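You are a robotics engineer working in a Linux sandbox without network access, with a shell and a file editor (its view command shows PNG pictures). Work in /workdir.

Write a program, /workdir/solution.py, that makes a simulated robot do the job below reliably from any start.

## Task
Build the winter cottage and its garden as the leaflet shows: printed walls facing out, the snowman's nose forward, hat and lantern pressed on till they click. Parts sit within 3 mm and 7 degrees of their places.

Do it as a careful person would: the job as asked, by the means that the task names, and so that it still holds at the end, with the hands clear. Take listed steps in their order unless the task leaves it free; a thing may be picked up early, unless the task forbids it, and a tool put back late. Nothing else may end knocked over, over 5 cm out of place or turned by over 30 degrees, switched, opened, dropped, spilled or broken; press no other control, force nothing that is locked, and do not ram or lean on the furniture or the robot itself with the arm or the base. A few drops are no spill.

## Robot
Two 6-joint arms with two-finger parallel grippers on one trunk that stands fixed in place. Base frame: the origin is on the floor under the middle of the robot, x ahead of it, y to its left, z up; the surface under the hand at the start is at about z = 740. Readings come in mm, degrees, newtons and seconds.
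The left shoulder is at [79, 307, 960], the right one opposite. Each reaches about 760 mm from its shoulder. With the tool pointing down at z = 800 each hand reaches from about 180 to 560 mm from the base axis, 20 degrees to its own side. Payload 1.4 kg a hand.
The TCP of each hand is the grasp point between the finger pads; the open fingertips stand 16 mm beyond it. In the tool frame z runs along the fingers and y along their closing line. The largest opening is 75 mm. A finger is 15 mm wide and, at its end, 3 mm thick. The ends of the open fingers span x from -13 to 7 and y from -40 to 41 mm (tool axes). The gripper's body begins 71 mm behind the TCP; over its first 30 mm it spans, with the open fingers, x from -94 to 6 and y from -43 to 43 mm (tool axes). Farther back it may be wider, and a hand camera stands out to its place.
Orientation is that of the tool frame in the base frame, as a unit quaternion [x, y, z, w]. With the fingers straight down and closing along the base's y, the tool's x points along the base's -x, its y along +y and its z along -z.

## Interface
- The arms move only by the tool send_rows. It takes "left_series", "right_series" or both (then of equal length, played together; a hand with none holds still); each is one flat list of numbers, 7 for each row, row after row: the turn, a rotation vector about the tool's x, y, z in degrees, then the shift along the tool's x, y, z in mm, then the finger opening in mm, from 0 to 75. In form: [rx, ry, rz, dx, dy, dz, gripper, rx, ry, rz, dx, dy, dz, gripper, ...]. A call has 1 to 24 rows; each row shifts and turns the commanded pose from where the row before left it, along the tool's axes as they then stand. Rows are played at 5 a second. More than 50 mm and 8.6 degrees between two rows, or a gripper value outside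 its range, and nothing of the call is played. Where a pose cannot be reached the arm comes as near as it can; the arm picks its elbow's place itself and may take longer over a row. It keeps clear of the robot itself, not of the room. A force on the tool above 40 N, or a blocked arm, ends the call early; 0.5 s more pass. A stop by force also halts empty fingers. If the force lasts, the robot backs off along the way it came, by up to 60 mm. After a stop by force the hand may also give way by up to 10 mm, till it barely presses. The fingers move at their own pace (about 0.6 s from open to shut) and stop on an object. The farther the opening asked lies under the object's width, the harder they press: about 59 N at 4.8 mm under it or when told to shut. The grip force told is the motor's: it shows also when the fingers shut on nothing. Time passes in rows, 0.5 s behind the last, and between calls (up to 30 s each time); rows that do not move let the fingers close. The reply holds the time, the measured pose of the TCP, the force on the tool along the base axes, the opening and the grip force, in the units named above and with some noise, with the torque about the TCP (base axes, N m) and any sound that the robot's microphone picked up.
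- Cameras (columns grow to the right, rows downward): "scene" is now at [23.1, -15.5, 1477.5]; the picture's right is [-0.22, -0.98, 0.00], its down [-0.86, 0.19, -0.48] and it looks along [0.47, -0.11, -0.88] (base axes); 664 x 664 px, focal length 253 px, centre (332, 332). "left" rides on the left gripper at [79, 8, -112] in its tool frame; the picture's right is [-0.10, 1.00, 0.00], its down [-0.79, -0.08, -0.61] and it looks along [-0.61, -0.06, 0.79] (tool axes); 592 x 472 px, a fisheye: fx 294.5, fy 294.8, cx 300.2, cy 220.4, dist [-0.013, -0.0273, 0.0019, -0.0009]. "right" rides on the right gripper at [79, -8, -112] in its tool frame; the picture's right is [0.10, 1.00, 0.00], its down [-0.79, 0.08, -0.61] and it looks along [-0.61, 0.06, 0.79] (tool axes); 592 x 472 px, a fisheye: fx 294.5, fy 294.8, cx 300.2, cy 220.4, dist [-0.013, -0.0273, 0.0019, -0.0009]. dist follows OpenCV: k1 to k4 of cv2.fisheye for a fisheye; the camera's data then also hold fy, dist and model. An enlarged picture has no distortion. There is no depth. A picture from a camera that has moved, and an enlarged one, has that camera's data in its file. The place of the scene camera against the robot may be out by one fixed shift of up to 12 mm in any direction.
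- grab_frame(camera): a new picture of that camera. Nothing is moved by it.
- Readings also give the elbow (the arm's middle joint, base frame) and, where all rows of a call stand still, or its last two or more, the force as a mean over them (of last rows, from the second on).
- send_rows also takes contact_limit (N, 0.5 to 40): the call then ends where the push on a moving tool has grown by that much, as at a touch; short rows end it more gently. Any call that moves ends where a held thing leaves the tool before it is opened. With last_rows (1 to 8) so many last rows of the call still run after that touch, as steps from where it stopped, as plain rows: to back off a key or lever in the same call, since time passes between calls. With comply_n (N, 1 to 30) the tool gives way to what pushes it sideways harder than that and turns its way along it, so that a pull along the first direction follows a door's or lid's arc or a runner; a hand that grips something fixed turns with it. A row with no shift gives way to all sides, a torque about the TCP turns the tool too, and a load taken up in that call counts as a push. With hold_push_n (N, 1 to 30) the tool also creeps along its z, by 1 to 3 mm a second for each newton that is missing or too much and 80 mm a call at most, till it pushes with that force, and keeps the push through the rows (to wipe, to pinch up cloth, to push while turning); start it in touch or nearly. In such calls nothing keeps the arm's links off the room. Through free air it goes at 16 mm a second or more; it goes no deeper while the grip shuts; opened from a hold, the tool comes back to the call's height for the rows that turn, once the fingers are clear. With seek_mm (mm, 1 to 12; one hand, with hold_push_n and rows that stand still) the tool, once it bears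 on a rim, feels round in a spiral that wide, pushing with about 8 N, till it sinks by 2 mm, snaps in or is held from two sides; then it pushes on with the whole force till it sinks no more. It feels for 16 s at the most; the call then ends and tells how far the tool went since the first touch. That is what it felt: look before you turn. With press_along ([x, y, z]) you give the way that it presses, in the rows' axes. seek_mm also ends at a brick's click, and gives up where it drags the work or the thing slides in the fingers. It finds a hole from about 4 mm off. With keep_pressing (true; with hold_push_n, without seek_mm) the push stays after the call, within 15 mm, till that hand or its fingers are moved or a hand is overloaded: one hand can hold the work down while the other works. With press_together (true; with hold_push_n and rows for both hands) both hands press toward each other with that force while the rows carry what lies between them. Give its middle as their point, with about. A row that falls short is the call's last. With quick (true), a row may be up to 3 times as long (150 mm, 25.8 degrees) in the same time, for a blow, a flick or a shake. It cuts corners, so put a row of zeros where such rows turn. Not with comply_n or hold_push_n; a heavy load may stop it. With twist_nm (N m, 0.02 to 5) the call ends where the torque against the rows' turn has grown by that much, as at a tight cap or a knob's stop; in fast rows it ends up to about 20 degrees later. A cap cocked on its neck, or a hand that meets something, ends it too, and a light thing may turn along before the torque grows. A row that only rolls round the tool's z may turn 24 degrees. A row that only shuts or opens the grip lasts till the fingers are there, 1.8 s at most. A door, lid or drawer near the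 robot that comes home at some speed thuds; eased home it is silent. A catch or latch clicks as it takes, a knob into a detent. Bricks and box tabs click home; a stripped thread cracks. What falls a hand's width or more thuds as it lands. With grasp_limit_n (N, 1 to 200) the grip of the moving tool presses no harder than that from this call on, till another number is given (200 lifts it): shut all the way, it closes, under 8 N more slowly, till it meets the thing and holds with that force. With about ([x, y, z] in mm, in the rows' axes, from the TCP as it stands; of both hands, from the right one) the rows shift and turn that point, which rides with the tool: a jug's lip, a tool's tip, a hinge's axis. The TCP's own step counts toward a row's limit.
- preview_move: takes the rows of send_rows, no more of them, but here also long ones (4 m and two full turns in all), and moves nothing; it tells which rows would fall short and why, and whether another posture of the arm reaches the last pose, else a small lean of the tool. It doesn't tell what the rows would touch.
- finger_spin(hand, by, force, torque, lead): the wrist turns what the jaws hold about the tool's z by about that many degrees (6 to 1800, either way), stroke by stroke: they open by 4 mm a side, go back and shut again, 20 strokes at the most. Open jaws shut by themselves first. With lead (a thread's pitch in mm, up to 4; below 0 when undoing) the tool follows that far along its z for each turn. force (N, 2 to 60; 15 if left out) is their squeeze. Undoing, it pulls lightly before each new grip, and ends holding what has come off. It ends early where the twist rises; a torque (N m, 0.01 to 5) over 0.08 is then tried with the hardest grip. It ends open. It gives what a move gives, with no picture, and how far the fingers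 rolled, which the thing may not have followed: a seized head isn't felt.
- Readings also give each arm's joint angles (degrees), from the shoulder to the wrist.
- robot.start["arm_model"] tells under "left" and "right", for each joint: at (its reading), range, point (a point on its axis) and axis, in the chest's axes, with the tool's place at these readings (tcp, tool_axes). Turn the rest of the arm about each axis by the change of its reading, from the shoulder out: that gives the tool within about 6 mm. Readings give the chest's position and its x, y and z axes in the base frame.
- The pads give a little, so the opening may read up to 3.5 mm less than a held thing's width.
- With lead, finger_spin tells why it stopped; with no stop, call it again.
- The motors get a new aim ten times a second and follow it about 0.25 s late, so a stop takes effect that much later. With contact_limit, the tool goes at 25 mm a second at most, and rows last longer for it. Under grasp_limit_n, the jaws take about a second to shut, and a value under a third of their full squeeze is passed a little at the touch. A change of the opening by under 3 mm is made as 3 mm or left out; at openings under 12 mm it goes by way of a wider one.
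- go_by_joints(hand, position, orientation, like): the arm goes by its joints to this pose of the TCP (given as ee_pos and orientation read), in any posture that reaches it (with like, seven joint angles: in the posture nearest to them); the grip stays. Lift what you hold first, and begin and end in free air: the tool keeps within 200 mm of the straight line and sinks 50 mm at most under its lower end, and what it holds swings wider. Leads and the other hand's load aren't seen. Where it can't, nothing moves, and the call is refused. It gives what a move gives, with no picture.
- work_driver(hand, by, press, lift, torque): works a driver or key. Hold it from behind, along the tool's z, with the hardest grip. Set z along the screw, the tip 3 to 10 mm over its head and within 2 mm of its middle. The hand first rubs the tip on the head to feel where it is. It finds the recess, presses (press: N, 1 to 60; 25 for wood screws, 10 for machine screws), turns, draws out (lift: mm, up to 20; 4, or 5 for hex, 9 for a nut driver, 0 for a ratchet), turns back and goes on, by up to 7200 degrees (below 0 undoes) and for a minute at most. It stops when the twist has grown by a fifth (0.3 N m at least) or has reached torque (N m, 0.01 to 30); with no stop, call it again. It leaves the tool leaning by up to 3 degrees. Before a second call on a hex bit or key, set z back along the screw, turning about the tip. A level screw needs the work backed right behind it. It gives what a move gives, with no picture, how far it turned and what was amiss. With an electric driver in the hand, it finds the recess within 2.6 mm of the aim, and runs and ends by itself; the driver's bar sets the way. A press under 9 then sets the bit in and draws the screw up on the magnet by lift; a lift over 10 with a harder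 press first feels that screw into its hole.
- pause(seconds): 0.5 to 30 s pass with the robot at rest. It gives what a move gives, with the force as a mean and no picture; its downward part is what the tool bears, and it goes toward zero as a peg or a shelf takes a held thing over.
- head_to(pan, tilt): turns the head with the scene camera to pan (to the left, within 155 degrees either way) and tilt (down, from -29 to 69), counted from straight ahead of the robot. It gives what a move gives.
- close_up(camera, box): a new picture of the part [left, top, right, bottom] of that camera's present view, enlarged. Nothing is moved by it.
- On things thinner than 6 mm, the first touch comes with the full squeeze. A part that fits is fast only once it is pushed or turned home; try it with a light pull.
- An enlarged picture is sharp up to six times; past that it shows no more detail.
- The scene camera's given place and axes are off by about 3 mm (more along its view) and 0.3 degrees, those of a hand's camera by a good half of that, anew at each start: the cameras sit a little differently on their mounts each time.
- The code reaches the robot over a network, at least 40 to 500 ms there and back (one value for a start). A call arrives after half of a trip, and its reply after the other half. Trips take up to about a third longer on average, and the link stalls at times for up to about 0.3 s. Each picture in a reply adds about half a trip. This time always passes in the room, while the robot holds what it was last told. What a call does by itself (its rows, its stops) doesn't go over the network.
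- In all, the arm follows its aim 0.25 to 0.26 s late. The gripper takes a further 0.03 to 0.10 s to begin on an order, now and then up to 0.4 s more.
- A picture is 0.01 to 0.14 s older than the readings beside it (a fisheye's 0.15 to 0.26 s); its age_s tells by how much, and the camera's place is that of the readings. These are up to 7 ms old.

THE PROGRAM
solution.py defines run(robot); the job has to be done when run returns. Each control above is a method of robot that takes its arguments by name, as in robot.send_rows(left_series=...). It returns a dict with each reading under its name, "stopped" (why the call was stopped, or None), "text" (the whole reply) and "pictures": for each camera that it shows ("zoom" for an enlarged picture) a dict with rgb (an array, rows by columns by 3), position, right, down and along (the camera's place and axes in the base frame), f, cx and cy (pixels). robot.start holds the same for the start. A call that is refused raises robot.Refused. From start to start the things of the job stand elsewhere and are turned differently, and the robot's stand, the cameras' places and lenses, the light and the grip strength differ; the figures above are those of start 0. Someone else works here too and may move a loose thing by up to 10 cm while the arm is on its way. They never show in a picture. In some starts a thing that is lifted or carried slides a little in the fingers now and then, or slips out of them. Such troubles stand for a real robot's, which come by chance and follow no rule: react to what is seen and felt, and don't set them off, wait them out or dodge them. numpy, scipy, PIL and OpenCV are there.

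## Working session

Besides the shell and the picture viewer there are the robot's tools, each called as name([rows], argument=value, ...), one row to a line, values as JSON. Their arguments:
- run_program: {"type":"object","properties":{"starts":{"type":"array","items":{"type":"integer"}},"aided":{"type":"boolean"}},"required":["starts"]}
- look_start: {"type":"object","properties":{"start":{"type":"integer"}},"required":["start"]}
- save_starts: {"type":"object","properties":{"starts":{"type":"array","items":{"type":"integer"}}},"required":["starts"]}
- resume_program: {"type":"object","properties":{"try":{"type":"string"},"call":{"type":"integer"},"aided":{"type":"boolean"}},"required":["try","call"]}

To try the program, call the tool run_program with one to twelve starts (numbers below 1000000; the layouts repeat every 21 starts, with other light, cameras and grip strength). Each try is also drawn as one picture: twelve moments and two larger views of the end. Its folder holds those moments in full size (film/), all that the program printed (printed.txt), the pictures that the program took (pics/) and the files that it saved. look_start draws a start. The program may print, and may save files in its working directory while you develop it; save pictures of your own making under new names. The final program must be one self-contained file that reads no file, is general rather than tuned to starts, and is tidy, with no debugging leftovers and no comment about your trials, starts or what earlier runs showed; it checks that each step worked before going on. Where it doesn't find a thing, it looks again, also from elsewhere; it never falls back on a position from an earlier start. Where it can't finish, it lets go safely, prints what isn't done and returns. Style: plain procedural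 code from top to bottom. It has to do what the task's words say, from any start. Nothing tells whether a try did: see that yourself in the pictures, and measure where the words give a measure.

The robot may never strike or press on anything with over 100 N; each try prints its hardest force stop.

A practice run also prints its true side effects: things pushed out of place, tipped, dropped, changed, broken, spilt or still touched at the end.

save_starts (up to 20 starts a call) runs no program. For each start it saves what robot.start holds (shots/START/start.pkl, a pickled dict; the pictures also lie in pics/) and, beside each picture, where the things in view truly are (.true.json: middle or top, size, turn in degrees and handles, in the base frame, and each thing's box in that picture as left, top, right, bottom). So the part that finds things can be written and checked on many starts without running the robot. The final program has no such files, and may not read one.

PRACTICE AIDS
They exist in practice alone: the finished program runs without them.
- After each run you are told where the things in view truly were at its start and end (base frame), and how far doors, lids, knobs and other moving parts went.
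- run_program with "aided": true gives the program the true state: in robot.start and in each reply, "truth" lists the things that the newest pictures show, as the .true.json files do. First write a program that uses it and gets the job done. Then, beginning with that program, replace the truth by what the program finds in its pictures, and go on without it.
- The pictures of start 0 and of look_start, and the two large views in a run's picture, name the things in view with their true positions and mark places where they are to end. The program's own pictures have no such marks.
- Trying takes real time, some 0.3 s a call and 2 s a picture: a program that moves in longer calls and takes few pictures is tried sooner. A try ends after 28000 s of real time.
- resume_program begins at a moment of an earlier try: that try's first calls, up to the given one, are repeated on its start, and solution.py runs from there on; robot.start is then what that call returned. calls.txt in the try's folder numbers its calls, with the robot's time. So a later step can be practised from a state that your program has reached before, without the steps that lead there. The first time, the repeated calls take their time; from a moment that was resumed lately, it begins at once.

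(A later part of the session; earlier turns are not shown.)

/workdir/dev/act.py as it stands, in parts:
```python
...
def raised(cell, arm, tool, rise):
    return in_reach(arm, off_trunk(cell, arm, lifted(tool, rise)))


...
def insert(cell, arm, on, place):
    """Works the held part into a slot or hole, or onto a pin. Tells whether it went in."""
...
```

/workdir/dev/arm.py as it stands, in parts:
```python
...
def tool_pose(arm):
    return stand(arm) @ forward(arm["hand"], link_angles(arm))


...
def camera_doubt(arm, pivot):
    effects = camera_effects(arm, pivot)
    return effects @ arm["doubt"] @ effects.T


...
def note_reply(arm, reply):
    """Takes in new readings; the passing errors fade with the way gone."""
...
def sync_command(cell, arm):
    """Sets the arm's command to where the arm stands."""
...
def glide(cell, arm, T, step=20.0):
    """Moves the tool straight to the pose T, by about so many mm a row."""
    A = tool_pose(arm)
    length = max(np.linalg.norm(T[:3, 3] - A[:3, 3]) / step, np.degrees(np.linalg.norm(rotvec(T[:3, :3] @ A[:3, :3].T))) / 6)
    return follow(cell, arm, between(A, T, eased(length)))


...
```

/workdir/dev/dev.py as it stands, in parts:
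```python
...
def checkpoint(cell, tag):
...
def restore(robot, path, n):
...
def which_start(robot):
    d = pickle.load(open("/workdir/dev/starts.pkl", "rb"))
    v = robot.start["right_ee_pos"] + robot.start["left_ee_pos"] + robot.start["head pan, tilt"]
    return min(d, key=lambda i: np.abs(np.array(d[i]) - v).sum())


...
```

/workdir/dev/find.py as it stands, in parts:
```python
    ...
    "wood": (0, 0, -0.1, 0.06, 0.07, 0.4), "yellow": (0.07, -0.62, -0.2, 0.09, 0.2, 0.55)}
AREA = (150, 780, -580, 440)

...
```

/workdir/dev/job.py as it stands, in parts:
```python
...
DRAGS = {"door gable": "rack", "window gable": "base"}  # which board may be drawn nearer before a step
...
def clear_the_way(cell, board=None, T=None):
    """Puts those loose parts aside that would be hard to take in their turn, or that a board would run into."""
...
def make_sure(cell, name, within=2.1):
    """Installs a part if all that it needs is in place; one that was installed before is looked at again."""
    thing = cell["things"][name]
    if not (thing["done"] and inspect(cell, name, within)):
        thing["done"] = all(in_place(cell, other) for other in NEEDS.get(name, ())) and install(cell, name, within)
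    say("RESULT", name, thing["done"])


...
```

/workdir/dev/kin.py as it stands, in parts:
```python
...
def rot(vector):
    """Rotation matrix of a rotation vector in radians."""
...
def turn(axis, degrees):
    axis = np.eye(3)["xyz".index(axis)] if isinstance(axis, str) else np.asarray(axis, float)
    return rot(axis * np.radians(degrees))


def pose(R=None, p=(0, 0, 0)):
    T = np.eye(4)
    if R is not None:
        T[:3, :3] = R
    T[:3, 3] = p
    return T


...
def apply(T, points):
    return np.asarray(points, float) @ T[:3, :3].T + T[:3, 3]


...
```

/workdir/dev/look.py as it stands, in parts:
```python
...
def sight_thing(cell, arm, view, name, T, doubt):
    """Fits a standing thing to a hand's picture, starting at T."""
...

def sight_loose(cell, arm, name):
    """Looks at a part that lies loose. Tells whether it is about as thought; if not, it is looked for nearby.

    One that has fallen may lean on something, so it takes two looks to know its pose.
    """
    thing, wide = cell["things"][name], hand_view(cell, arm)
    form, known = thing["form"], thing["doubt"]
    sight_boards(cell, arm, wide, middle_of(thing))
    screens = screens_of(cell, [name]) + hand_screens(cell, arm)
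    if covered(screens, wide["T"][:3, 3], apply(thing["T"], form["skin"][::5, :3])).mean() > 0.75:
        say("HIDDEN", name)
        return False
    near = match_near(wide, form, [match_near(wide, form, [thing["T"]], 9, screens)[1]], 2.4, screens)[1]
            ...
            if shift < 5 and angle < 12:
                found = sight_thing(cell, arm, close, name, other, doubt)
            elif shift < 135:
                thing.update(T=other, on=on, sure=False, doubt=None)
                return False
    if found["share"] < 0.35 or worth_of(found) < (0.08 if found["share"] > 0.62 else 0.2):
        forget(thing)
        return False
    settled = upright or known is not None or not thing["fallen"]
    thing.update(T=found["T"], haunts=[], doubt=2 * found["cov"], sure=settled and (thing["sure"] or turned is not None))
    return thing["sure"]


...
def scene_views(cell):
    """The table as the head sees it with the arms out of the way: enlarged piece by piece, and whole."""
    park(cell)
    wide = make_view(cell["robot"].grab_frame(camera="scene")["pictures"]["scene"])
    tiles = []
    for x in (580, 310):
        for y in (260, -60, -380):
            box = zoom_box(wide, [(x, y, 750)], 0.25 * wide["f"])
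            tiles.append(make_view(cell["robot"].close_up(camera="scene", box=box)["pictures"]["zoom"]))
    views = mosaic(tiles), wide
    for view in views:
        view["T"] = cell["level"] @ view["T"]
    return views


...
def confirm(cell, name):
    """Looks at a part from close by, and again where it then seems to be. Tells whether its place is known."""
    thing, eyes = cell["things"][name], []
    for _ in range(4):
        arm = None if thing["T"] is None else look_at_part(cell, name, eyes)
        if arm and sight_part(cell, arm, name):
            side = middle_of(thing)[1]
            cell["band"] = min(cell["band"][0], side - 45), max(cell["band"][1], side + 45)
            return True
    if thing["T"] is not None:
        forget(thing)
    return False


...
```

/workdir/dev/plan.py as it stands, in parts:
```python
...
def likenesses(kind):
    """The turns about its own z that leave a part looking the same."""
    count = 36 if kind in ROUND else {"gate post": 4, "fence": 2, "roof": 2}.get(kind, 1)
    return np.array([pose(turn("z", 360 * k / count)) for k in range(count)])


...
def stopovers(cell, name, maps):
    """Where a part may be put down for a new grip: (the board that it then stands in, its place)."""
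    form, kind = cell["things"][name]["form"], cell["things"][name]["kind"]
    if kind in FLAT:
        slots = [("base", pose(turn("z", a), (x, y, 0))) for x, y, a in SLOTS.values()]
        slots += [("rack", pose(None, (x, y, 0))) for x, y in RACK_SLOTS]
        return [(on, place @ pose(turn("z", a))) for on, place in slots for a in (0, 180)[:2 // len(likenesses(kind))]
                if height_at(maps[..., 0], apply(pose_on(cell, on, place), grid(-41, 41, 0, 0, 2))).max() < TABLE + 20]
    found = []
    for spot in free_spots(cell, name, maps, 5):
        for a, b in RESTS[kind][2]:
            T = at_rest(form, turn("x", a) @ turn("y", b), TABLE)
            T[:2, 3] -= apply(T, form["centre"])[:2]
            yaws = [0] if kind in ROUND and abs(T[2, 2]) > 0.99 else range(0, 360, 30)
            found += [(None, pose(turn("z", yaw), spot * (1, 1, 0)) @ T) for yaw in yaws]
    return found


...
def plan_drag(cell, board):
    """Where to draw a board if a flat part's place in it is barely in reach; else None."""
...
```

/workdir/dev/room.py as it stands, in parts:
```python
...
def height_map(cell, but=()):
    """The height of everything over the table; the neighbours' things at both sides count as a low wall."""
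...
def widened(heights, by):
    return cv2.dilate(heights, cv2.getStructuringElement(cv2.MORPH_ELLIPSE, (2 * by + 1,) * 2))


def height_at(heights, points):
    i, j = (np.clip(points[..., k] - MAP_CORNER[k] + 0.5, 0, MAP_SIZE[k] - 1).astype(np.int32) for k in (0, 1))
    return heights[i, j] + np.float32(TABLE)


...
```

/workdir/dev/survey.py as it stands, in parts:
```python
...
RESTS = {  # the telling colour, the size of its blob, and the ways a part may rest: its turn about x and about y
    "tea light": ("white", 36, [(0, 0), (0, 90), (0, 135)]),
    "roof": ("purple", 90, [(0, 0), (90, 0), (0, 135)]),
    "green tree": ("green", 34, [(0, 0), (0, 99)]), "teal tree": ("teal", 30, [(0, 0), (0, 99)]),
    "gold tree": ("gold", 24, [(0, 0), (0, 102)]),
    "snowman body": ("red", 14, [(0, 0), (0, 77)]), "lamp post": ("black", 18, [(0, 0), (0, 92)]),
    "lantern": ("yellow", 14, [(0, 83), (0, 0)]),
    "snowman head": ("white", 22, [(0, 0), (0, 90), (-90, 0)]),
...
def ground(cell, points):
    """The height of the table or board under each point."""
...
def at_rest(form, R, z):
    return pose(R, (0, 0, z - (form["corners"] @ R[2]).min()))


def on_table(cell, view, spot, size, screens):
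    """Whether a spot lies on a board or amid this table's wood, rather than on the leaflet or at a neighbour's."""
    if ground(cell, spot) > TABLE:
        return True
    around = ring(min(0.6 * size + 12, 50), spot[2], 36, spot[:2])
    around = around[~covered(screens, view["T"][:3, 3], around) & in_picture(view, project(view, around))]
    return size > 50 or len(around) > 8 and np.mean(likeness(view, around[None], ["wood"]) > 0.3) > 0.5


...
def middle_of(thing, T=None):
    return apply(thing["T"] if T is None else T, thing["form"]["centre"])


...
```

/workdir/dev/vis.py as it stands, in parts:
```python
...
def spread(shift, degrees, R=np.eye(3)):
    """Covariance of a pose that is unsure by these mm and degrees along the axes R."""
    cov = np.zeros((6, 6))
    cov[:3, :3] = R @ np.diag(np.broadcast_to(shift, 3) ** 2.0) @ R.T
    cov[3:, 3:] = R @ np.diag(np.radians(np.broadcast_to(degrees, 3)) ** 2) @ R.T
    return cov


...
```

```bash
cd /workdir/dev; sed -n 96,118p dev.py; cat /tmp/fits.py; python3 - <<'EOF'
import sys
sys.path.insert(0,'/workdir/dev'); from ed import Ed
e=Ed('survey.py')
e.rep('''"green tree": ("green", 34, [(0, 0), (0, 99)]), "teal tree": ("teal", 30, [(0, 0), (0, 99)]),
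    "gold tree": ("gold", 24, [(0, 0), (0, 102)]),''','''"green tree": ("green", 34, [(0, 0), (0, 99)]), "teal tree": ("teal", 30, [(0, 0), (0, 101)]),
    "gold tree": ("gold", 24, [(0, 0), (0, 103)]),''')
e.rep('''[(0, 83), (0, 0)]),''','''[(0, 83), (0, 0), (0, 137)]),''')
e.rep('''["wood"]) > 0.3) > 0.5''','''["wood"]) > 0.3) > 0.35''')
e=Ed('find.py')
e.rep('AREA = (150, 780, -580, 440)','AREA = (150, 800, -640, 580)')
e=Ed('plan.py')
e.rep('''        for a, b in RESTS[kind][2]:
            T = at_rest''','''        for a, b in [(a, b) for a, b in RESTS[kind][2] if not 120 < b < 170]:
            T = at_rest''')
e=Ed('look.py')
e.rep("for y in (260, -60, -380):","for y in (400, 120, -160, -440):")
e.rep('''def sight_loose(cell, arm, name):
    """Looks at a part that lies loose. Tells whether it is about as thought; if not, it is looked for nearby.

    One that has fallen may lean on something, so it takes two looks to know its pose.
    """''','''def lying_flat(cell, name, T, eye):
    """The resting pose that looks like T from the eye; None if the part may lean on something there."""
    thing = cell["things"][name]
    ups = np.vstack([(turn("x", a) @ turn("y", b))[2] @ likenesses(thing["kind"])[:, :3, :3] for a, b in RESTS[thing["kind"]][2]])
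    up, middle = ups[(ups @ T[2, :3]).argmax()], middle_of(thing, T)
    flat = at_rest(thing["form"], T[:3, :3] @ rot(np.cross(up, T[2, :3])), ground(cell, middle))
    low = middle_of(thing, flat)
    flat[:2, 3] += (eye + (middle - eye) * (low[2] - eye[2]) / (middle[2] - eye[2]) - low)[:2]
    under = height_at(widened(height_map(cell, [name]), 2), apply(flat, thing["form"]["skin"][:, :3]))
    return flat if np.ptp(under) < 2 and up @ T[2, :3] > 0.96 and name != "snowman head" else None


def sight_loose(cell, arm, name):
    """Looks at a part that lies loose. Tells whether it is about as thought; if not, it is looked for nearby.

    One that has fallen against something takes two looks to know its pose.
    """''')
e.rep('''    settled = upright or known is not None or not thing["fallen"]
''','''    flat = lying_flat(cell, name, found["T"], close["T"][:3, 3]) if thing["fallen"] and not upright else None
    if flat is not None:
        flat = sight_thing(cell, arm, close, name, flat, spread((3, 3, 0.3), (1.5, 1.5, 4)) + 0.5 * camera_doubt(arm, flat[:3, 3]))
        found = flat if flat["share"] > 0.8 * found["share"] else found
    settled = upright or known is not None or found is flat or not thing["fallen"]
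''')
e.rep('''    thing, eyes = cell["things"][name], []
    for _ in range(4):''','''    thing, eyes = cell["things"][name], []
    for _ in range(6):''')
EOF
cat /tmp/t3_*.txt | sed 's/np.float64//g' | sort -n | cut -c1-170 | wc -l
```

```text
def checkpoint(cell, tag):
    DEV["cell"] = cell
    state = {k: v for k, v in cell.items() if k not in ("robot", "forms", "grips")}
    state["things"] = {n: {k: v for k, v in t.items() if k not in ("form", "relief")} for n, t in cell["things"].items()}
    state["arms"] = {h: dict(a, lens=dict(a["lens"], rgb=np.broadcast_to(0, a["lens"]["rgb"].shape).shape)) for h, a in cell["arms"].items()}
    cell["robot"].pause(seconds=0.5)
    state["t"] = DEV["t"]
    pickle.dump(state, open("cp_%d.pkl" % DEV["n"], "wb"))
    pickle.dump(DEV["log"], open("fits.pkl", "wb"))
    say("CHECKPOINT", tag, "cpu %.0f" % time.process_time(), "MB", __import__("resource").getrusage(0).ru_maxrss // 1024)


def restore(robot, path, n):
    cell = pickle.load(open(path, "rb"))
    cell.update(robot=robot, forms=kit_shapes(), grips={})
    for t in cell["things"].values(): t["form"] = cell["forms"][t["kind"]]; t.setdefault("fallen", False); t.setdefault("shifted", False); t.setdefault("doubt", None)
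    for a in cell["arms"].values(): a["lens"]["rgb"] = np.zeros(a["lens"]["rgb"], np.uint8)
    cell.setdefault("mishaps", 0)
    DEV["n"] = n
    DEV["cell"] = cell
    return cell


exec(open('/workdir/dev/lib.py').read())
def entries(run):
    L=pickle.load(open(run+'/fits.pkl','rb'))
    fs=[f for f in sorted(glob.glob(run+'/pics/*.png'),key=lambda f:int(os.path.basename(f).split('_')[0])) if not os.path.basename(f).startswith('000')]
    for e in L:
        e['run']=run; e['file']=fs[e['pic']-1] if e['pic']-1<len(fs) else None; e['files']=fs
    return L
def view_of(e,back=0):
    return dict(make_view(load(e['files'][e['pic']-1-back])),T=e['cam'])
FORMS=kit_shapes()
def say(*a): pass
44
```

```bash
cd /workdir/dev; sed -i 's/0.5 \* camera_doubt(arm, flat\[:3, 3\]))/0.5 * camera_doubt(arm, low))/' look.py; python3 - <<'EOF'
import sys
sys.path.insert(0,'/workdir/dev'); from ed import Ed
e=Ed('look.py')
e.rep('''        flat = sight_thing(cell, arm, close, name, flat, spread((3, 3, 0.3), (1.5, 1.5, 4)) + 0.5 * camera_doubt(arm, low))
''','''        doubt = spread((3, 3, 0.3), (1.5, 1.5, 4)) + 0.5 * camera_doubt(arm, middle_of(thing, flat))
        flat = sight_thing(cell, arm, close, name, flat, doubt)
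''')
EOF
cat arm.py; cat build.py
```

```text
# ---------------------------------------------------------------- where a hand truly is

STIFFNESS = np.array([80, 80, 80, 10, 10, 10.0])  # N m per radian
FRICTION = np.array([0.34, 0.98, 0.45, 0.5, 0.6, 0.5])  # degrees by which a turning joint trails its aim
SCATTER = np.array([0.09, 0.1, 0.17, 0.17, 0.09, 0.09])  # degrees by which a short step goes astray
BIAS = np.array([-0.05, -0.15, -0.15, 0.12, 0, 0])  # degrees by which a joint's aim usually has to lie off its goal
MIDDLE = np.array([450.0, 0, 760])
ERRORS = np.hstack([  # how far each unknown of an arm may be off: its stand, its camera's seat, then those of slack()
    (9, 9, 3), [0.007] * 3, [1.5] * 3, [0.004] * 3, [0.12] * 6, (1.5, 0.6, 0.7, 3.5, 1.8, 2.2), [0.3] * 4, [0.12] * 2,
    [0.07] * 3])
PASSING, OFFSETS = slice(12, 18), slice(18, 24)


def new_arm(start, hand):
    """What is known of an arm. Its joints' offsets turn the hand about the TCP of the start rather than shift it."""
    q, mixing = best_joints(start, hand), np.eye(len(ERRORS))
    arm = {"hand": hand, "q": q, "aim": q, "way": np.zeros(6), "bias": BIAS, "opening": 75.0, "snapped": False,
           "t": 0.0, "width": start[hand + "_width"], "holds": None, "lens": make_view(start["pictures"][hand])}
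    mixing[:3, OFFSETS] = -levers(arm, q)
    arm.update(errors=np.hstack([0 * ERRORS[:-3], -0.13, -0.07, -0.03]), doubt=mixing @ np.diag(ERRORS ** 2) @ mixing.T,
               seat=inv(forward(hand, q)) @ arm["lens"]["T"])
    return arm


def slack(hand, q, way):
    """How the links stand off their motors per unit of: passing errors, offsets, sag, and play under load and motion."""
    points, axes, T = arm_frames(hand, q)
    lever = -np.cross(axes, apply(T, (-30, 0, -90)) - points)[:, 2]
    E = np.eye(6)
    return np.hstack([E, E, (E * lever / (300, 300, 300, 100, 100, 100))[:, 1:5], (E * np.tanh(lever / 15))[:, 3:5],
                      (E * way)[:, [0, 4, 5]]])


def stand(arm):
    return shifted(np.eye(4), MIDDLE, arm["errors"][:6])


def link_angles(arm):
    return arm["q"] + slack(arm["hand"], arm["q"], arm["way"]) @ arm["errors"][12:]


def tool_pose(arm):
    return stand(arm) @ forward(arm["hand"], link_angles(arm))


def camera_pose(arm):
    return tool_pose(arm) @ shifted(arm["seat"], arm["seat"][:3, 3], arm["errors"][6:12])


def carried(twists, start, end):
    """Twists (columns) about one point, told about another."""
    return np.vstack([twists[:3] + np.cross(twists[3:].T, end - start).T, twists[3:]])


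def camera_effects(arm, pivot):
    """The twist of the hand's camera about the pivot, per unit of each unknown."""
    points, axes, T = arm_frames(arm["hand"], link_angles(arm))
    joints = np.radians(np.vstack([np.cross(axes, pivot - points).T, axes.T]))
    return np.hstack([carried(np.eye(6), MIDDLE, pivot),
                      carried(np.kron(np.eye(2), T[:3, :3]), apply(T, arm["seat"][:3, 3]), pivot),
                      joints @ slack(arm["hand"], arm["q"], arm["way"])])


def camera_doubt(arm, pivot):
    effects = camera_effects(arm, pivot)
    return effects @ arm["doubt"] @ effects.T


def learn_errors(arm, pivot, own, found):
    """Updates an arm's unknowns from a fit of something whose place is known, but for the covariance own."""
    effects = camera_effects(arm, pivot)
    gain = arm["doubt"] @ effects.T @ np.linalg.inv(effects @ arm["doubt"] @ effects.T + own)
    rest = np.eye(len(ERRORS)) - gain @ effects
    doubt = rest @ arm["doubt"] @ rest.T + gain @ (found["cov"] + own) @ gain.T
    arm["errors"], arm["doubt"] = arm["errors"] - gain @ found["twist"], (doubt + doubt.T) / 2


def note_reply(arm, reply):
    """Takes in new readings; the passing errors fade with the way gone."""
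    q = best_joints(reply, arm["hand"])
    step = q - arm["q"]
    kept = np.ones(len(ERRORS))
    kept[PASSING] = np.exp(-np.linalg.norm(step) / 60) * np.where(np.abs(step) > 0.1, 0.9, 1)
    arm["errors"] = kept * arm["errors"]
    arm["doubt"] = arm["doubt"] * np.outer(kept, kept) + np.diag((1 - kept ** 2) * ERRORS ** 2)
    arm["q"], arm["width"], arm["t"] = q, reply[arm["hand"] + "_width"], reply["t"]
    arm["snapped"] = arm["snapped"] or "snap" in reply["text"]


# ---------------------------------------------------------------- moving

class Dropped(Exception):
    """The part that a hand held has left it."""


def sync_command(cell, arm):
    """Sets the arm's command to where the arm stands."""
    T, arm["aim"], arm["bias"] = forward(arm["hand"], arm["q"]), arm["q"], BIAS
    try:
        note_reply(arm, cell["robot"].go_by_joints(
            hand=arm["hand"], position=T[:3, 3].tolist(), like=np.insert(arm["q"], 2, 0).tolist(),
            orientation=Rotation.from_matrix(T[:3, :3]).as_quat().tolist()))
    except cell["robot"].Refused as refusal:
        say("REFUSED", refusal)
        print("the %s arm's command wasn't set anew: %s" % (arm["hand"], refusal))


def send_aims(cell, arm, aims, **options):
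    """Sends the motors through these aims, a row or more for each. Returns why it was stopped, or None."""
    hand, rows = arm["hand"], []
    for aim in aims:
        for n in range(1, 60):
            poses = [forward(hand, q) for q in np.linspace(arm["aim"], aim, n + 1)]
            steps = [inv(a) @ b for a, b in zip(poses, poses[1:])]
            steps = np.array([np.hstack([np.degrees(rotvec(step[:3, :3])), step[:3, 3]]) for step in steps])
            if np.linalg.norm(steps[:, :3], axis=1).max() < 8.5 and np.linalg.norm(steps[:, 3:], axis=1).max() < 49:
                break
        rows += [step + [float(arm["opening"])] for step in steps.tolist()]
        arm["aim"] = aim
    for part in np.array_split(np.array(rows), (len(rows) + 23) // 24):
        reply = cell["robot"].send_rows(**{hand + "_series": part.ravel().tolist()}, **options)
        note_reply(arm, reply)
        if reply["stopped"]:
            sync_command(cell, arm)
            if "left the tool" in reply["stopped"]:
                note_reply(arm, cell["robot"].pause(seconds=1.5))
            else:
                cell["mishaps"] += 1
        if arm["holds"] and arm["opening"] == 0 and arm["width"] < 1.2:
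            raise Dropped
        if reply["stopped"]:
            return reply["stopped"]
    return None


def levers(arm, q, spot=(0, 0, 0)):
    """How a spot, given in the tool's axes, moves per degree of each joint."""
    points, axes, T = arm_frames(arm["hand"], q)
    return np.radians(np.cross(axes, apply(T, spot) - points)).T


def play(cell, arm, links, pushes=None, spot=(0, 0, 0), again=True):
    """Moves through these link angles. The aims lead by the joints' friction, and by what the pushes (N) need.

    A move without pushes is a free one: it ends at rest, and teaches how far each joint stays off its aim hereabouts.
    Where it ends far off, a row has fallen short: the command is then set anew, and the rest is tried again.
    """
    at, way, motors, bias = link_angles(arm), arm["way"], arm["q"], arm["bias"]
    span = np.abs(np.array(links) - at).max(0)
    moved = span > (0.1, 0.05, 0.05, 0.05, 0.05, 0.05)
    first = (links[min(2, len(links) - 1)] - at) * moved
    aims = [motors + bias + 0.7 * FRICTION * np.sign(first) * (np.abs(first) > 0.05)] if pushes is None else []
    stretch, since, was = np.zeros(6), motors, way
    for k, q in enumerate(links):
        step = (q - at) * (np.abs(q - at) > 0.03) * moved
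        back = step * stretch < 0
        stretch, since, was = step + stretch * ~back, np.where(back, motors, since), np.where(back, way, was)
        way, at = np.where(step != 0, np.sign(step), way), at + step
        motors = at - slack(arm["hand"], at, way) @ arm["errors"][12:]
        aims.append(motors + bias + np.sign(stretch) * FRICTION)
        if pushes is not None:
            aims[-1] = aims[-1] + np.degrees(np.degrees(pushes[k] @ levers(arm, at, spot)) / 1000 / STIFFNESS)
    lead = aims[-1]
    if pushes is None:
        aims += [lead, motors + bias]
    stopped = send_aims(cell, arm, np.clip(aims, JOINT_RANGE[:, 0] + 0.5, JOINT_RANGE[:, 1] - 0.5))
    step, lag = arm["q"] - since, lead - arm["q"]
    arm["way"] = np.clip(was + step * (np.abs(step) > 0.05) / 0.13, -1, 1)
    if pushes is not None or stopped:
        return stopped
    miss = inv(forward(arm["hand"], motors)) @ forward(arm["hand"], arm["q"])
    miss = max(np.linalg.norm(miss[:3, 3]), 3 * np.degrees(np.linalg.norm(rotvec(miss[:3, :3]))))
    if miss > 5.5:
        say("ASTRAY", arm["hand"], "wanted", motors.round(1), "off", (arm["q"] - motors).round(1), round(miss, 1))
        sync_command(cell, arm)
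        if again:
            return play(cell, arm, np.linspace(link_angles(arm), links[-1], 5)[1:], again=False) if miss < 40 else "fell short"
    else:
        turned, slipped = step * np.sign(stretch) > SCATTER, (step * stretch <= 0) & (np.abs(step) > 0.12)
        bias = bias + 0.35 * turned * (lag - np.sign(stretch) * FRICTION - bias) - 0.4 * slipped * step
        arm["bias"] = np.clip(bias, lag - FRICTION - SCATTER, lag + FRICTION + SCATTER).clip(-1, 1)
    return None


def on_arc(arm, q, spot, rise):
    """The link angles q, with the shoulder alone turned so that a spot on the tool rises by so many mm."""
    return q + np.eye(6)[1] * rise / levers(arm, q, spot)[2, 1]


def inch(cell, arm, T, spot, within, above=0, per_degree=0.16):
    """Brings a spot on the tool to its place in the pose T by short steps of few joints. Returns the miss that is left.

    With above, it ends that much higher, where the shoulder alone will lower it onto its place.
    """
    misses = []
    while True:
        now, q = tool_pose(arm), link_angles(arm)
        effects = np.vstack([levers(arm, q, spot), arm_frames(arm["hand"], q)[1].T])
        miss = np.hstack([apply(now, spot) - apply(T, spot), np.degrees(rotvec(now[:3, :3] @ T[:3, :3].T))])
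        weights = np.diag([1, 1, 1] + [per_degree] * 3)
        if above:
            arc = effects[:, 1] / effects[2, 1]
            miss, weights[:, 2] = miss - above * arc, -weights @ arc
            weights[2, 2] = 0.16
        effects, miss = weights @ effects, weights @ miss
        trace_inch(arm, miss)
        misses.append(np.linalg.norm(miss))
        stuck = len(misses) > 2 and misses[-1] > max(2.5, 0.8 * misses[-3])
        if misses[-1] < within * (0.92 + 0.08 * len(misses)) or misses[-1] > 12 or stuck or len(misses) > 6:
            return misses[-1]
        choices = []
        for used in np.indices((2,) * 6).reshape(6, -1).T[1:]:
            step = np.linalg.solve((effects * used).T @ (effects * used) + 0.01 * np.eye(6), -(effects * used).T @ miss)
            astray = ((effects * used * SCATTER * (1.7, 1, 1, 1, 1, 1)) ** 2).sum()
            choices.append((((miss + effects @ step) ** 2).sum() + astray, step))
        step = min(choices, key=lambda choice: choice[0])[1]
        arm["asked"] = step
        play(cell, arm, [q + step] * 2)


def eased(length):
    """Shares of a way, row by row, with a soft start and a softer end; length is counted in full steps."""
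    n = int(np.ceil(length)) + 3
    k = np.arange(n)
    speeds = np.minimum(np.minimum(1, 0.45 * (k + 1)), 0.09 * (n - k) ** 1.7)
    return np.cumsum(speeds) / speeds.sum()


def between(A, B, shares, pivot=(0, 0, 0)):
    """Poses on the way from A to B; the pivot, given in their own axes, goes straight."""
    start = apply(A, pivot)
    twist = np.hstack([apply(B, pivot) - start, rotvec(B[:3, :3] @ A[:3, :3].T)])
    return np.array([shifted(A, start, share * twist) for share in shares])


def joints_for(arm, poses):
    return inverse(arm["hand"], inv(stand(arm)) @ np.array(poses))


def follow(cell, arm, poses, pushes=None, spot=(0, 0, 0)):
    return play(cell, arm, joints_for(arm, poses), pushes, spot)


def glide(cell, arm, T, step=20.0):
    """Moves the tool straight to the pose T, by about so many mm a row."""
    A = tool_pose(arm)
    length = max(np.linalg.norm(T[:3, 3] - A[:3, 3]) / step, np.degrees(np.linalg.norm(rotvec(T[:3, :3] @ A[:3, :3].T))) / 6)
    return follow(cell, arm, between(A, T, eased(length)))


def lifted(T, dz):
    return pose(None, (0, 0, dz)) @ T


def set_fingers(cell, arm, opening, **options):
    arm["opening"] = opening
    send_aims(cell, arm, [arm["aim"]], **options)
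    return arm["width"]


def route(cell, arm, T, opening, gap):
    """Link angles, row by row, that take the hand with what it holds to the pose T, by this gap over everything."""
    hand, cloud = arm["hand"], laden_cloud(cell, arm, opening)
    heights = widened(height_map(cell), 12)
    if np.linalg.norm((tool_pose(arm) - T)[:2, 3]) > 60:
        heights = np.maximum(heights, 98)
    ends = [wrist_place(hand, inv(stand(arm)) @ end) for end in (tool_pose(arm), T)]
    for swing in (0, 50, 100, 150):
        places = np.linspace(*ends, 31)
        places[:, 1] += swing * np.sin(np.linspace(0, np.pi, 31)) ** 0.7
        for _ in range(2):
            poses = np.array([stand(arm) @ forward(hand, q) for q in joints_at(places)])
            points = placed(poses, cloud)
            lift = (height_at(heights, points) - points[..., 2]).max(1) + gap
            lift = np.maximum(gaussian_filter1d(maximum_filter1d(lift, 5), 1.0), lift).clip(0)
            places[:, 2] += np.minimum(np.maximum.accumulate(lift), np.maximum.accumulate(lift[::-1])[::-1])
        if not meets_trunk(arm, poses[2:-2], cloud[::2]).any():
            break
    places[3:-3, 1] = np.minimum(places[3:-3, 1], np.sqrt((REACH - 6) ** 2 - places[3:-3, 2] ** 2))
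    rows = [ends[0]]
    for leg in (np.array([ends[0], places[0]]), places, np.array([places[-1], ends[1]])):
        steps = np.abs(np.diff(leg, axis=0))
        steps = np.maximum(np.linalg.norm(steps[:, :3] * (9, 1, 1), axis=1) / (42 if len(leg) > 2 else 25),
                           np.linalg.norm(steps[:, [0, 3, 4, 5]], axis=1) / 7.5)
        gone = np.hstack([0, np.cumsum(steps)])
        if gone[-1] > 0.02:
            rows += list(np.stack([np.interp(gone[-1] * eased(gone[-1]), gone, column) for column in leg.T], 1))
    return joints_at(np.array(rows[1:] or rows))


def travel(cell, arm, T, opening=None):
    """Takes the hand to the pose T; after a stop it goes on higher up. Tells whether it got there.

    Before the fingers go to another opening, they are lifted clear of what stands beside them.
    """
    if opening is not None and opening != arm["opening"]:
        swept = np.vstack([hand_cloud(arm["hand"], gap) for gap in np.linspace(arm["opening"], opening, 4)])
        swept = apply(tool_pose(arm), swept)
        rise = (height_at(widened(height_map(cell), 6), swept) - swept[:, 2]).max() + 6
        if rise > 0:
            glide(cell, arm, in_reach(arm, lifted(tool_pose(arm), rise)), 12)
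        arm["opening"] = opening
    return any(not play(cell, arm, route(cell, arm, T, arm["opening"], gap)) for gap in (15, 35, 60))


def parking(hand):
    return pose(turn("z", 55 * SIDE[hand]) @ DOWN, (215, 520 * SIDE[hand], 965))


def park(cell, but=None):
    """Takes the hands out of the way."""
    for hand, arm in cell["arms"].items():
        if arm is not but and np.linalg.norm(tool_pose(arm)[:3, 3] - parking(hand)[:3, 3]) > 30:
            travel(cell, arm, parking(hand))
import sys,re
mods=['head','kin','geo','vis','shapes','find','survey','arm','room','plan','look','act','job']
rd=lambda m:open('/workdir/dev/'+m+'.py').read()
if sys.argv[1]=='final':
    s=''.join(rd(m) for m in mods+['main'])
    s=re.sub(r'(?m)^ *.*# DEV:$\n','',s)
    s=re.sub(r'(?m)^( *).*# DEV: (.*)$',r'\1\2',s)
    out=[];skip=0
    for l in s.split('\n'):
        if skip or re.match(r' *(say|trace\w*|checkpoint)\(|\s*DEV\[|\s*arm\["asked"\]',l):
            skip+=l.count('(')-l.count(')'); continue
        out.append(l)
    s='\n'.join(out)
else:
    e=sys.argv[1][:-3]
    s=''.join(rd(m) for m in mods)+(rd(e).replace('def run(','def experiment(') if e=='main' else '')+rd('dev')+('' if e=='main' else rd(e))
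    r=('/workdir/runs/%s/cp_%s.pkl'%tuple(sys.argv[2:4]),int(sys.argv[3])) if len(sys.argv)>2 else None
    s+='\nRESUME = %r\nSAVE_BASE = False\n'%(r,)
open('/workdir/solution.py','w').write(s)
```

```bash
cd /workdir; grep -E "^(39[6-9]|400) " runs/033_start120/calls.txt;  grep -E "^(64[6-9]|650|7[1-6]) " runs/033_start115/calls.txt; grep -E "^(7[0-6]) " runs/033_start111/calls.txt; cat > dev/e19.py <<'EOF'
CASES = {801.1: ("033_start120/cp_387.pkl", "gold tree", (576, -408, 855), ["gold tree"]),
         1260: ("033_start115/cp_637.pkl", "lantern", (300, -31, 860), ["lantern"]),
         174: ("033_start111/cp_71.pkl", None, None, ["door gable"])}
def experiment(robot):
    t = min(CASES, key=lambda t: abs(t - robot.start["t"]))
    path, lost, where, steps = CASES[t]
    cell = restore(robot, "/workdir/runs/" + path, 2000)
    for arm in cell["arms"].values():
        note_reply(arm, robot.start)
        sync_command(cell, arm)
        if arm["width"] < 1:
            arm["opening"] = 0
            cell["things"][lost].update(last=pose(None, where), T=None, on=None, haunts=[], fallen=True)
            glide(cell, arm, raised(cell, arm, tool_pose(arm), 40), 12)
    for name in steps:
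        if name == "door gable":
            board = DRAGS[name]
            clear_the_way(cell, board, plan_drag(cell, board))
        else:
            make_sure(cell, name)
    checkpoint(cell, "end")
EOF
cd dev; python3 build.py e19.py; sed -n 126,135p dev.py; cat /tmp/t3_*.txt | sed 's/np.float64//g' | sort -n | cut -c1-170
```

```text
396 800.0 s send_rows
397 801.1 s go_by_joints
398 803.4 s pause
399 806.2 s send_rows
400 810.1 s send_rows
71 165.3 s grab_frame
72 170.6 s send_rows
73 174.2 s send_rows
74 174.3 s grab_frame
75 174.8 s close_up
76 180.2 s send_rows
646 1257.7 s send_rows
647 1258.5 s go_by_joints
648 1260.6 s pause
649 1263.4 s send_rows
650 1266.8 s send_rows
70 172.3 s close_up
71 173.7 s pause
72 204.0 s send_rows
73 208.7 s send_rows
74 208.9 s grab_frame
75 209.6 s close_up
76 214.3 s send_rows
    return min(d, key=lambda i: np.abs(np.array(d[i]) - v).sum())


def run(robot):
    import traceback
    try:
        experiment(Spy(robot))
    except Exception:
        say("CRASH", traceback.format_exc().split("solution.py")[-1][:400])
        open("crash.txt", "w").write(traceback.format_exc())
0 0 [([534.0, -133.0], (-89.4)), ([547.0, 133.0], (-91.3)), ([550.0, -371.0], (-89.8))] [] 9s
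0 105 [([536.0, -121.0], (-89.4)), ([548.0, 145.0], (-91.3)), ([551.0, -359.0], (-89.7))] [] 6s
0 42 [([526.0, -134.0], (-89.6)), ([540.0, 132.0], (-91.5)), ([541.0, -372.0], (-90.0))] [] 6s
1 1 [([496.0, -125.0], (-87.4)), ([542.0, 138.0], (-89.4)), ([536.0, -363.0], (-90.0))] [] 11s
1 106 [([502.0, -137.0], (-87.2)), ([547.0, 127.0], (-89.2)), ([544.0, -374.0], (-89.7))] [] 7s
1 22 [([499.0, -125.0], (-87.3)), ([545.0, 139.0], (-89.4)), ([540.0, -362.0], (-89.9))] [] 7s
2 107 [([442.0, -41.0], (-95.4)), ([445.0, 214.0], (-86.7)), ([457.0, -296.0], (-90.2))] ['tea light:10?'] 7s
2 2 [([440.0, -46.0], (-95.5)), ([444.0, 209.0], (-86.8)), ([454.0, -301.0], (-90.4))] ['tea light:5?'] 8s
2 44 [([438.0, -45.0], (-95.4)), ([441.0, 211.0], (-86.6)), ([453.0, -299.0], (-90.2))] ['tea light:5?'] 8s
3 108 [([398.0, -64.0], (-97.3)), ([450.0, 214.0], (-84.8)), ([448.0, -311.0], (-89.7))] ['tea light:4?'] 8s
3 3 [([404.0, -63.0], (-97.5)), ([456.0, 214.0], (-84.9)), ([452.0, -311.0], (-89.9))] ['tea light:9?'] 9s
3 45 [([405.0, -57.0], (-97.3)), ([456.0, 221.0], (-84.7)), ([455.0, -305.0], (-89.7))] ['tea light:13?'] 8s
4 109 [([375.0, -61.0], (-90.0)), ([439.0, 220.0], (-92.0)), ([400.0, -316.0], (-90.0))] [] 8s
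4 25 [([366.0, -62.0], (-90.2)), ([430.0, 219.0], (-92.1)), ([389.0, -316.0], (-90.0))] [] 9s
4 4 [([381.0, -67.0], (-89.7)), ([443.0, 214.0], (-91.6)), ([407.0, -322.0], (-89.6))] ['tea light:12?'] 10s
4 46 [([369.0, -58.0], (-90.2)), ([434.0, 222.0], (-92.1)), ([393.0, -312.0], (-90.0))] [] 9s
5 26 [([440.0, -68.0], (-91.6)), ([501.0, 199.0], (-99.8)), ([493.0, -321.0], (-89.9))] ['snowman body:6?'] 8s
6 111 [([533.0, 123.0], (2.6)), ([557.0, 352.0], (-95.0)), ([559.0, -179.0], (-92.4))] [] 7s
6 27 [([532.0, 118.0], (2.4)), ([557.0, 346.0], (-95.2)), ([557.0, -184.0], (-92.5))] [] 8s
6 48 [([547.0, 122.0], (2.6)), ([571.0, 350.0], (-94.9)), ([573.0, -180.0], (-92.3))] ['roof:17', 'green tree:17', 'teal tree:18', 'snowman body:17', 'tea light:18', 'gol
7 28 [([368.0, -29.0], (-93.4)), ([416.0, 246.0], (-98.2)), ([422.0, -297.0], (-86.9))] ['tea light:5?'] 9s
7 49 [([368.0, -14.0], (-93.1)), ([415.0, 262.0], (-97.8)), ([424.0, -282.0], (-86.6))] ['tea light:9?', 'snowman head:none'] 10s
8 29 [([464.0, -65.0], (-98.1)), ([492.0, 219.0], (-91.8)), ([454.0, -312.0], (-90.9))] ['tea light:13?'] 9s
8 8 [([454.0, -71.0], (-98.2)), ([482.0, 213.0], (-91.8)), ([444.0, -317.0], (-90.9))] ['tea light:2?'] 8s
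9 30 [([497.0, -64.0], (-89.0)), ([508.0, 212.0], (-86.8)), ([501.0, -312.0], (-90.0))] [] 8s
9 9 [([493.0, -68.0], (-88.9)), ([503.0, 209.0], (-86.6)), ([497.0, -315.0], (-89.8))] [] 8s
10 10 [([373.0, -67.0], (-90.1)), ([413.0, 204.0], (-92.5)), ([413.0, -338.0], (-85.4))] ['hat:none'] 11s
10 31 [([370.0, -55.0], (-89.8)), ([409.0, 216.0], (-92.2)), ([412.0, -326.0], (-85.1))] ['hat:-1?'] 8s
10 52 [([367.0, -55.0], (-89.8)), ([405.0, 216.0], (-92.1)), ([409.0, -326.0], (-85.0))] ['hat:-1?'] 7s
11 11 [([491.0, -116.0], (-84.7)), ([512.0, 172.0], (-89.2)), ([487.0, -367.0], (-89.6))] [] 9s
11 32 [([507.0, -125.0], (-84.8)), ([528.0, 162.0], (-89.3)), ([503.0, -376.0], (-89.7))] ['tea light:14?'] 9s
12 33 [([473.0, -135.0], (-86.9)), ([502.0, 129.0], (-88.9)), ([492.0, -404.0], (-89.8))] [] 9s
13 13 [([467.0, -49.0], (-89.9)), ([494.0, 217.0], (-89.7)), ([492.0, -304.0], (-89.7))] [] 9s
13 97 [([472.0, -58.0], (-90.0)), ([500.0, 207.0], (-89.8)), ([497.0, -313.0], (-89.8))] [] 7s
14 14 [([515.0, -106.0], (-90.0)), ([566.0, 152.0], (-90.5)), ([539.0, -361.0], (-89.8))] [] 10s
14 35 [([514.0, -106.0], (-89.9)), ([565.0, 152.0], (-90.4)), ([539.0, -361.0], (-89.8))] [] 8s
14 56 [([515.0, -111.0], (-90.2)), ([568.0, 147.0], (-90.8)), ([539.0, -366.0], (-90.1))] [] 8s
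15 15 [([497.0, -45.0], (-91.9)), ([500.0, 203.0], (-88.2)), ([503.0, -315.0], (-89.8))] [] 10s
15 36 [([493.0, -47.0], (-92.3)), ([498.0, 201.0], (-88.5)), ([497.0, -316.0], (-90.1))] [] 8s
16 100 [([448.0, 1.0], (-91.2)), ([511.0, 249.0], (-91.2)), ([505.0, -267.0], (-89.9))] ['tea light:11?'] 7s
16 16 [([445.0, 9.0], (-91.2)), ([508.0, 257.0], (-91.1)), ([502.0, -259.0], (-89.7))] ['tea light:9?'] 8s
16 37 [([435.0, -4.0], (-91.5)), ([499.0, 243.0], (-91.5)), ([491.0, -273.0], (-90.0))] ['tea light:8?'] 9s
17 101 [([499.0, -60.0], (-94.2)), ([524.0, 210.0], (-94.3)), ([524.0, -327.0], (-95.1))] [] 7s
17 17 [([501.0, -60.0], (-94.3)), ([526.0, 209.0], (-94.5)), ([525.0, -327.0], (-95.2))] [] 8s
17 38 [([502.0, -52.0], (-94.1)), ([526.0, 217.0], (-94.3)), ([527.0, -319.0], (-95.0))] [] 6s
18 102 [([455.0, -71.0], (-94.1)), ([448.0, 224.0], (-91.5)), ([446.0, -314.0], (-89.9))] [] 6s
18 18 [([458.0, -80.0], (-94.0)), ([450.0, 216.0], (-91.3)), ([449.0, -323.0], (-89.7))] [] 8s
18 39 [([459.0, -62.0], (-93.8)), ([450.0, 233.0], (-91.1)), ([451.0, -305.0], (-89.5))] [] 8s
19 103 [([419.0, -13.0], (-88.5)), ([463.0, 270.0], (-92.1)), ([447.0, -265.0], (-89.7))] ['snowman head:none'] 8s
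19 19 [([420.0, -22.0], (-88.8)), ([465.0, 261.0], (-92.4)), ([446.0, -274.0], (-90.0))] ['snowman body:none', 'tea light:9?', 'snowman head:562?'] 10s
19 40 [([422.0, -14.0], (-88.6)), ([466.0, 269.0], (-92.2)), ([449.0, -266.0], (-89.8))] ['snowman body:none', 'snowman head:560?'] 7s
19 61 [([414.0, -6.0], (-88.4)), ([457.0, 277.0], (-92.0)), ([442.0, -258.0], (-89.6))] ['snowman head:none'] 8s
```

resume_program(try="033_start120", call=398)

```text
start 120: the program ran to its end; ended at 1023 s after 85 calls; force stops 0; side effects: none; picture: runs/034_start120/film.png
truly, at the start (base frame, mm): snowy garden base middle [489.0, -45.0, 749.0], turned -92.0 degrees; door gable middle [511.0, 255.0, 800.0], turned -88.0 degrees; window gable middle [551.0, 256.0, 800.0], turned -88.0 degrees; side wall middle [431.0, 253.0, 780.0], turned -88.0 degrees; side wall middle [471.0, 254.0, 780.0], turned -88.0 degrees; picket fence middle [434.0, 149.0, 767.0], turned -88.0 degrees; picket fence middle [474.0, 150.0, 767.0], turned -88.0 degrees; picket fence middle [514.0, 151.0, 767.0], turned -88.0 degrees; picket fence middle [554.0, 152.0, 767.0], turned -88.0 degrees; cottage roof middle [332.0, 194.0, 778.0], turned -66.0 degrees; battery tea light middle [296.0, -11.0, 758.0], turned 107.0 degrees; green paper tree middle [346.0, -323.0, 788.0], turned 42.0 degrees; teal paper tree middle [360.0, -245.0, 779.0], turned -71.0 degrees; gold paper tree middle [563.0, -472.0, 770.0], turned 128.0 degrees; snowman body middle [675.0, -349.0, 772.0], turned 51.0 degrees; snowman head middle [267.0, 49.0, 749.0], turned 136.0 degrees
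truly, at the end (base frame, mm): snowy garden base middle [489.0, -45.0, 749.0], turned -92.0 degrees; door gable middle [487.0, -46.0, 802.0], turned -92.0 degrees; window gable middle [559.0, -48.0, 802.0], turned 88.0 degrees; side wall middle [522.0, -85.0, 782.0], turned -2.0 degrees; picket fence middle [434.0, 148.0, 767.0], turned -88.0 degrees; picket fence middle [474.0, 150.0, 767.0], turned -88.0 degrees; picket fence middle [514.0, 151.0, 767.0], turned -88.0 degrees; picket fence middle [554.0, 152.0, 767.0], turned -88.0 degrees; cottage roof middle [522.0, -47.0, 845.0], turned -92.0 degrees; battery tea light middle [525.0, -47.0, 772.0], turned 86.0 degrees; green paper tree middle [548.0, 46.0, 796.0], turned 50.0 degrees; teal paper tree middle [541.0, -142.0, 787.0], turned -72.0 degrees; gold paper tree middle [728.0, -508.0, 749.0], turned -164.0 degrees; snowman body middle [675.0, -349.0, 772.0], turned 51.0 degrees; snowman head middle [267.0, 49.0, 749.0], turned 136.0 degrees; lamp post middle [288.0, -72.0, 775.0], turned -106.0 degrees
```

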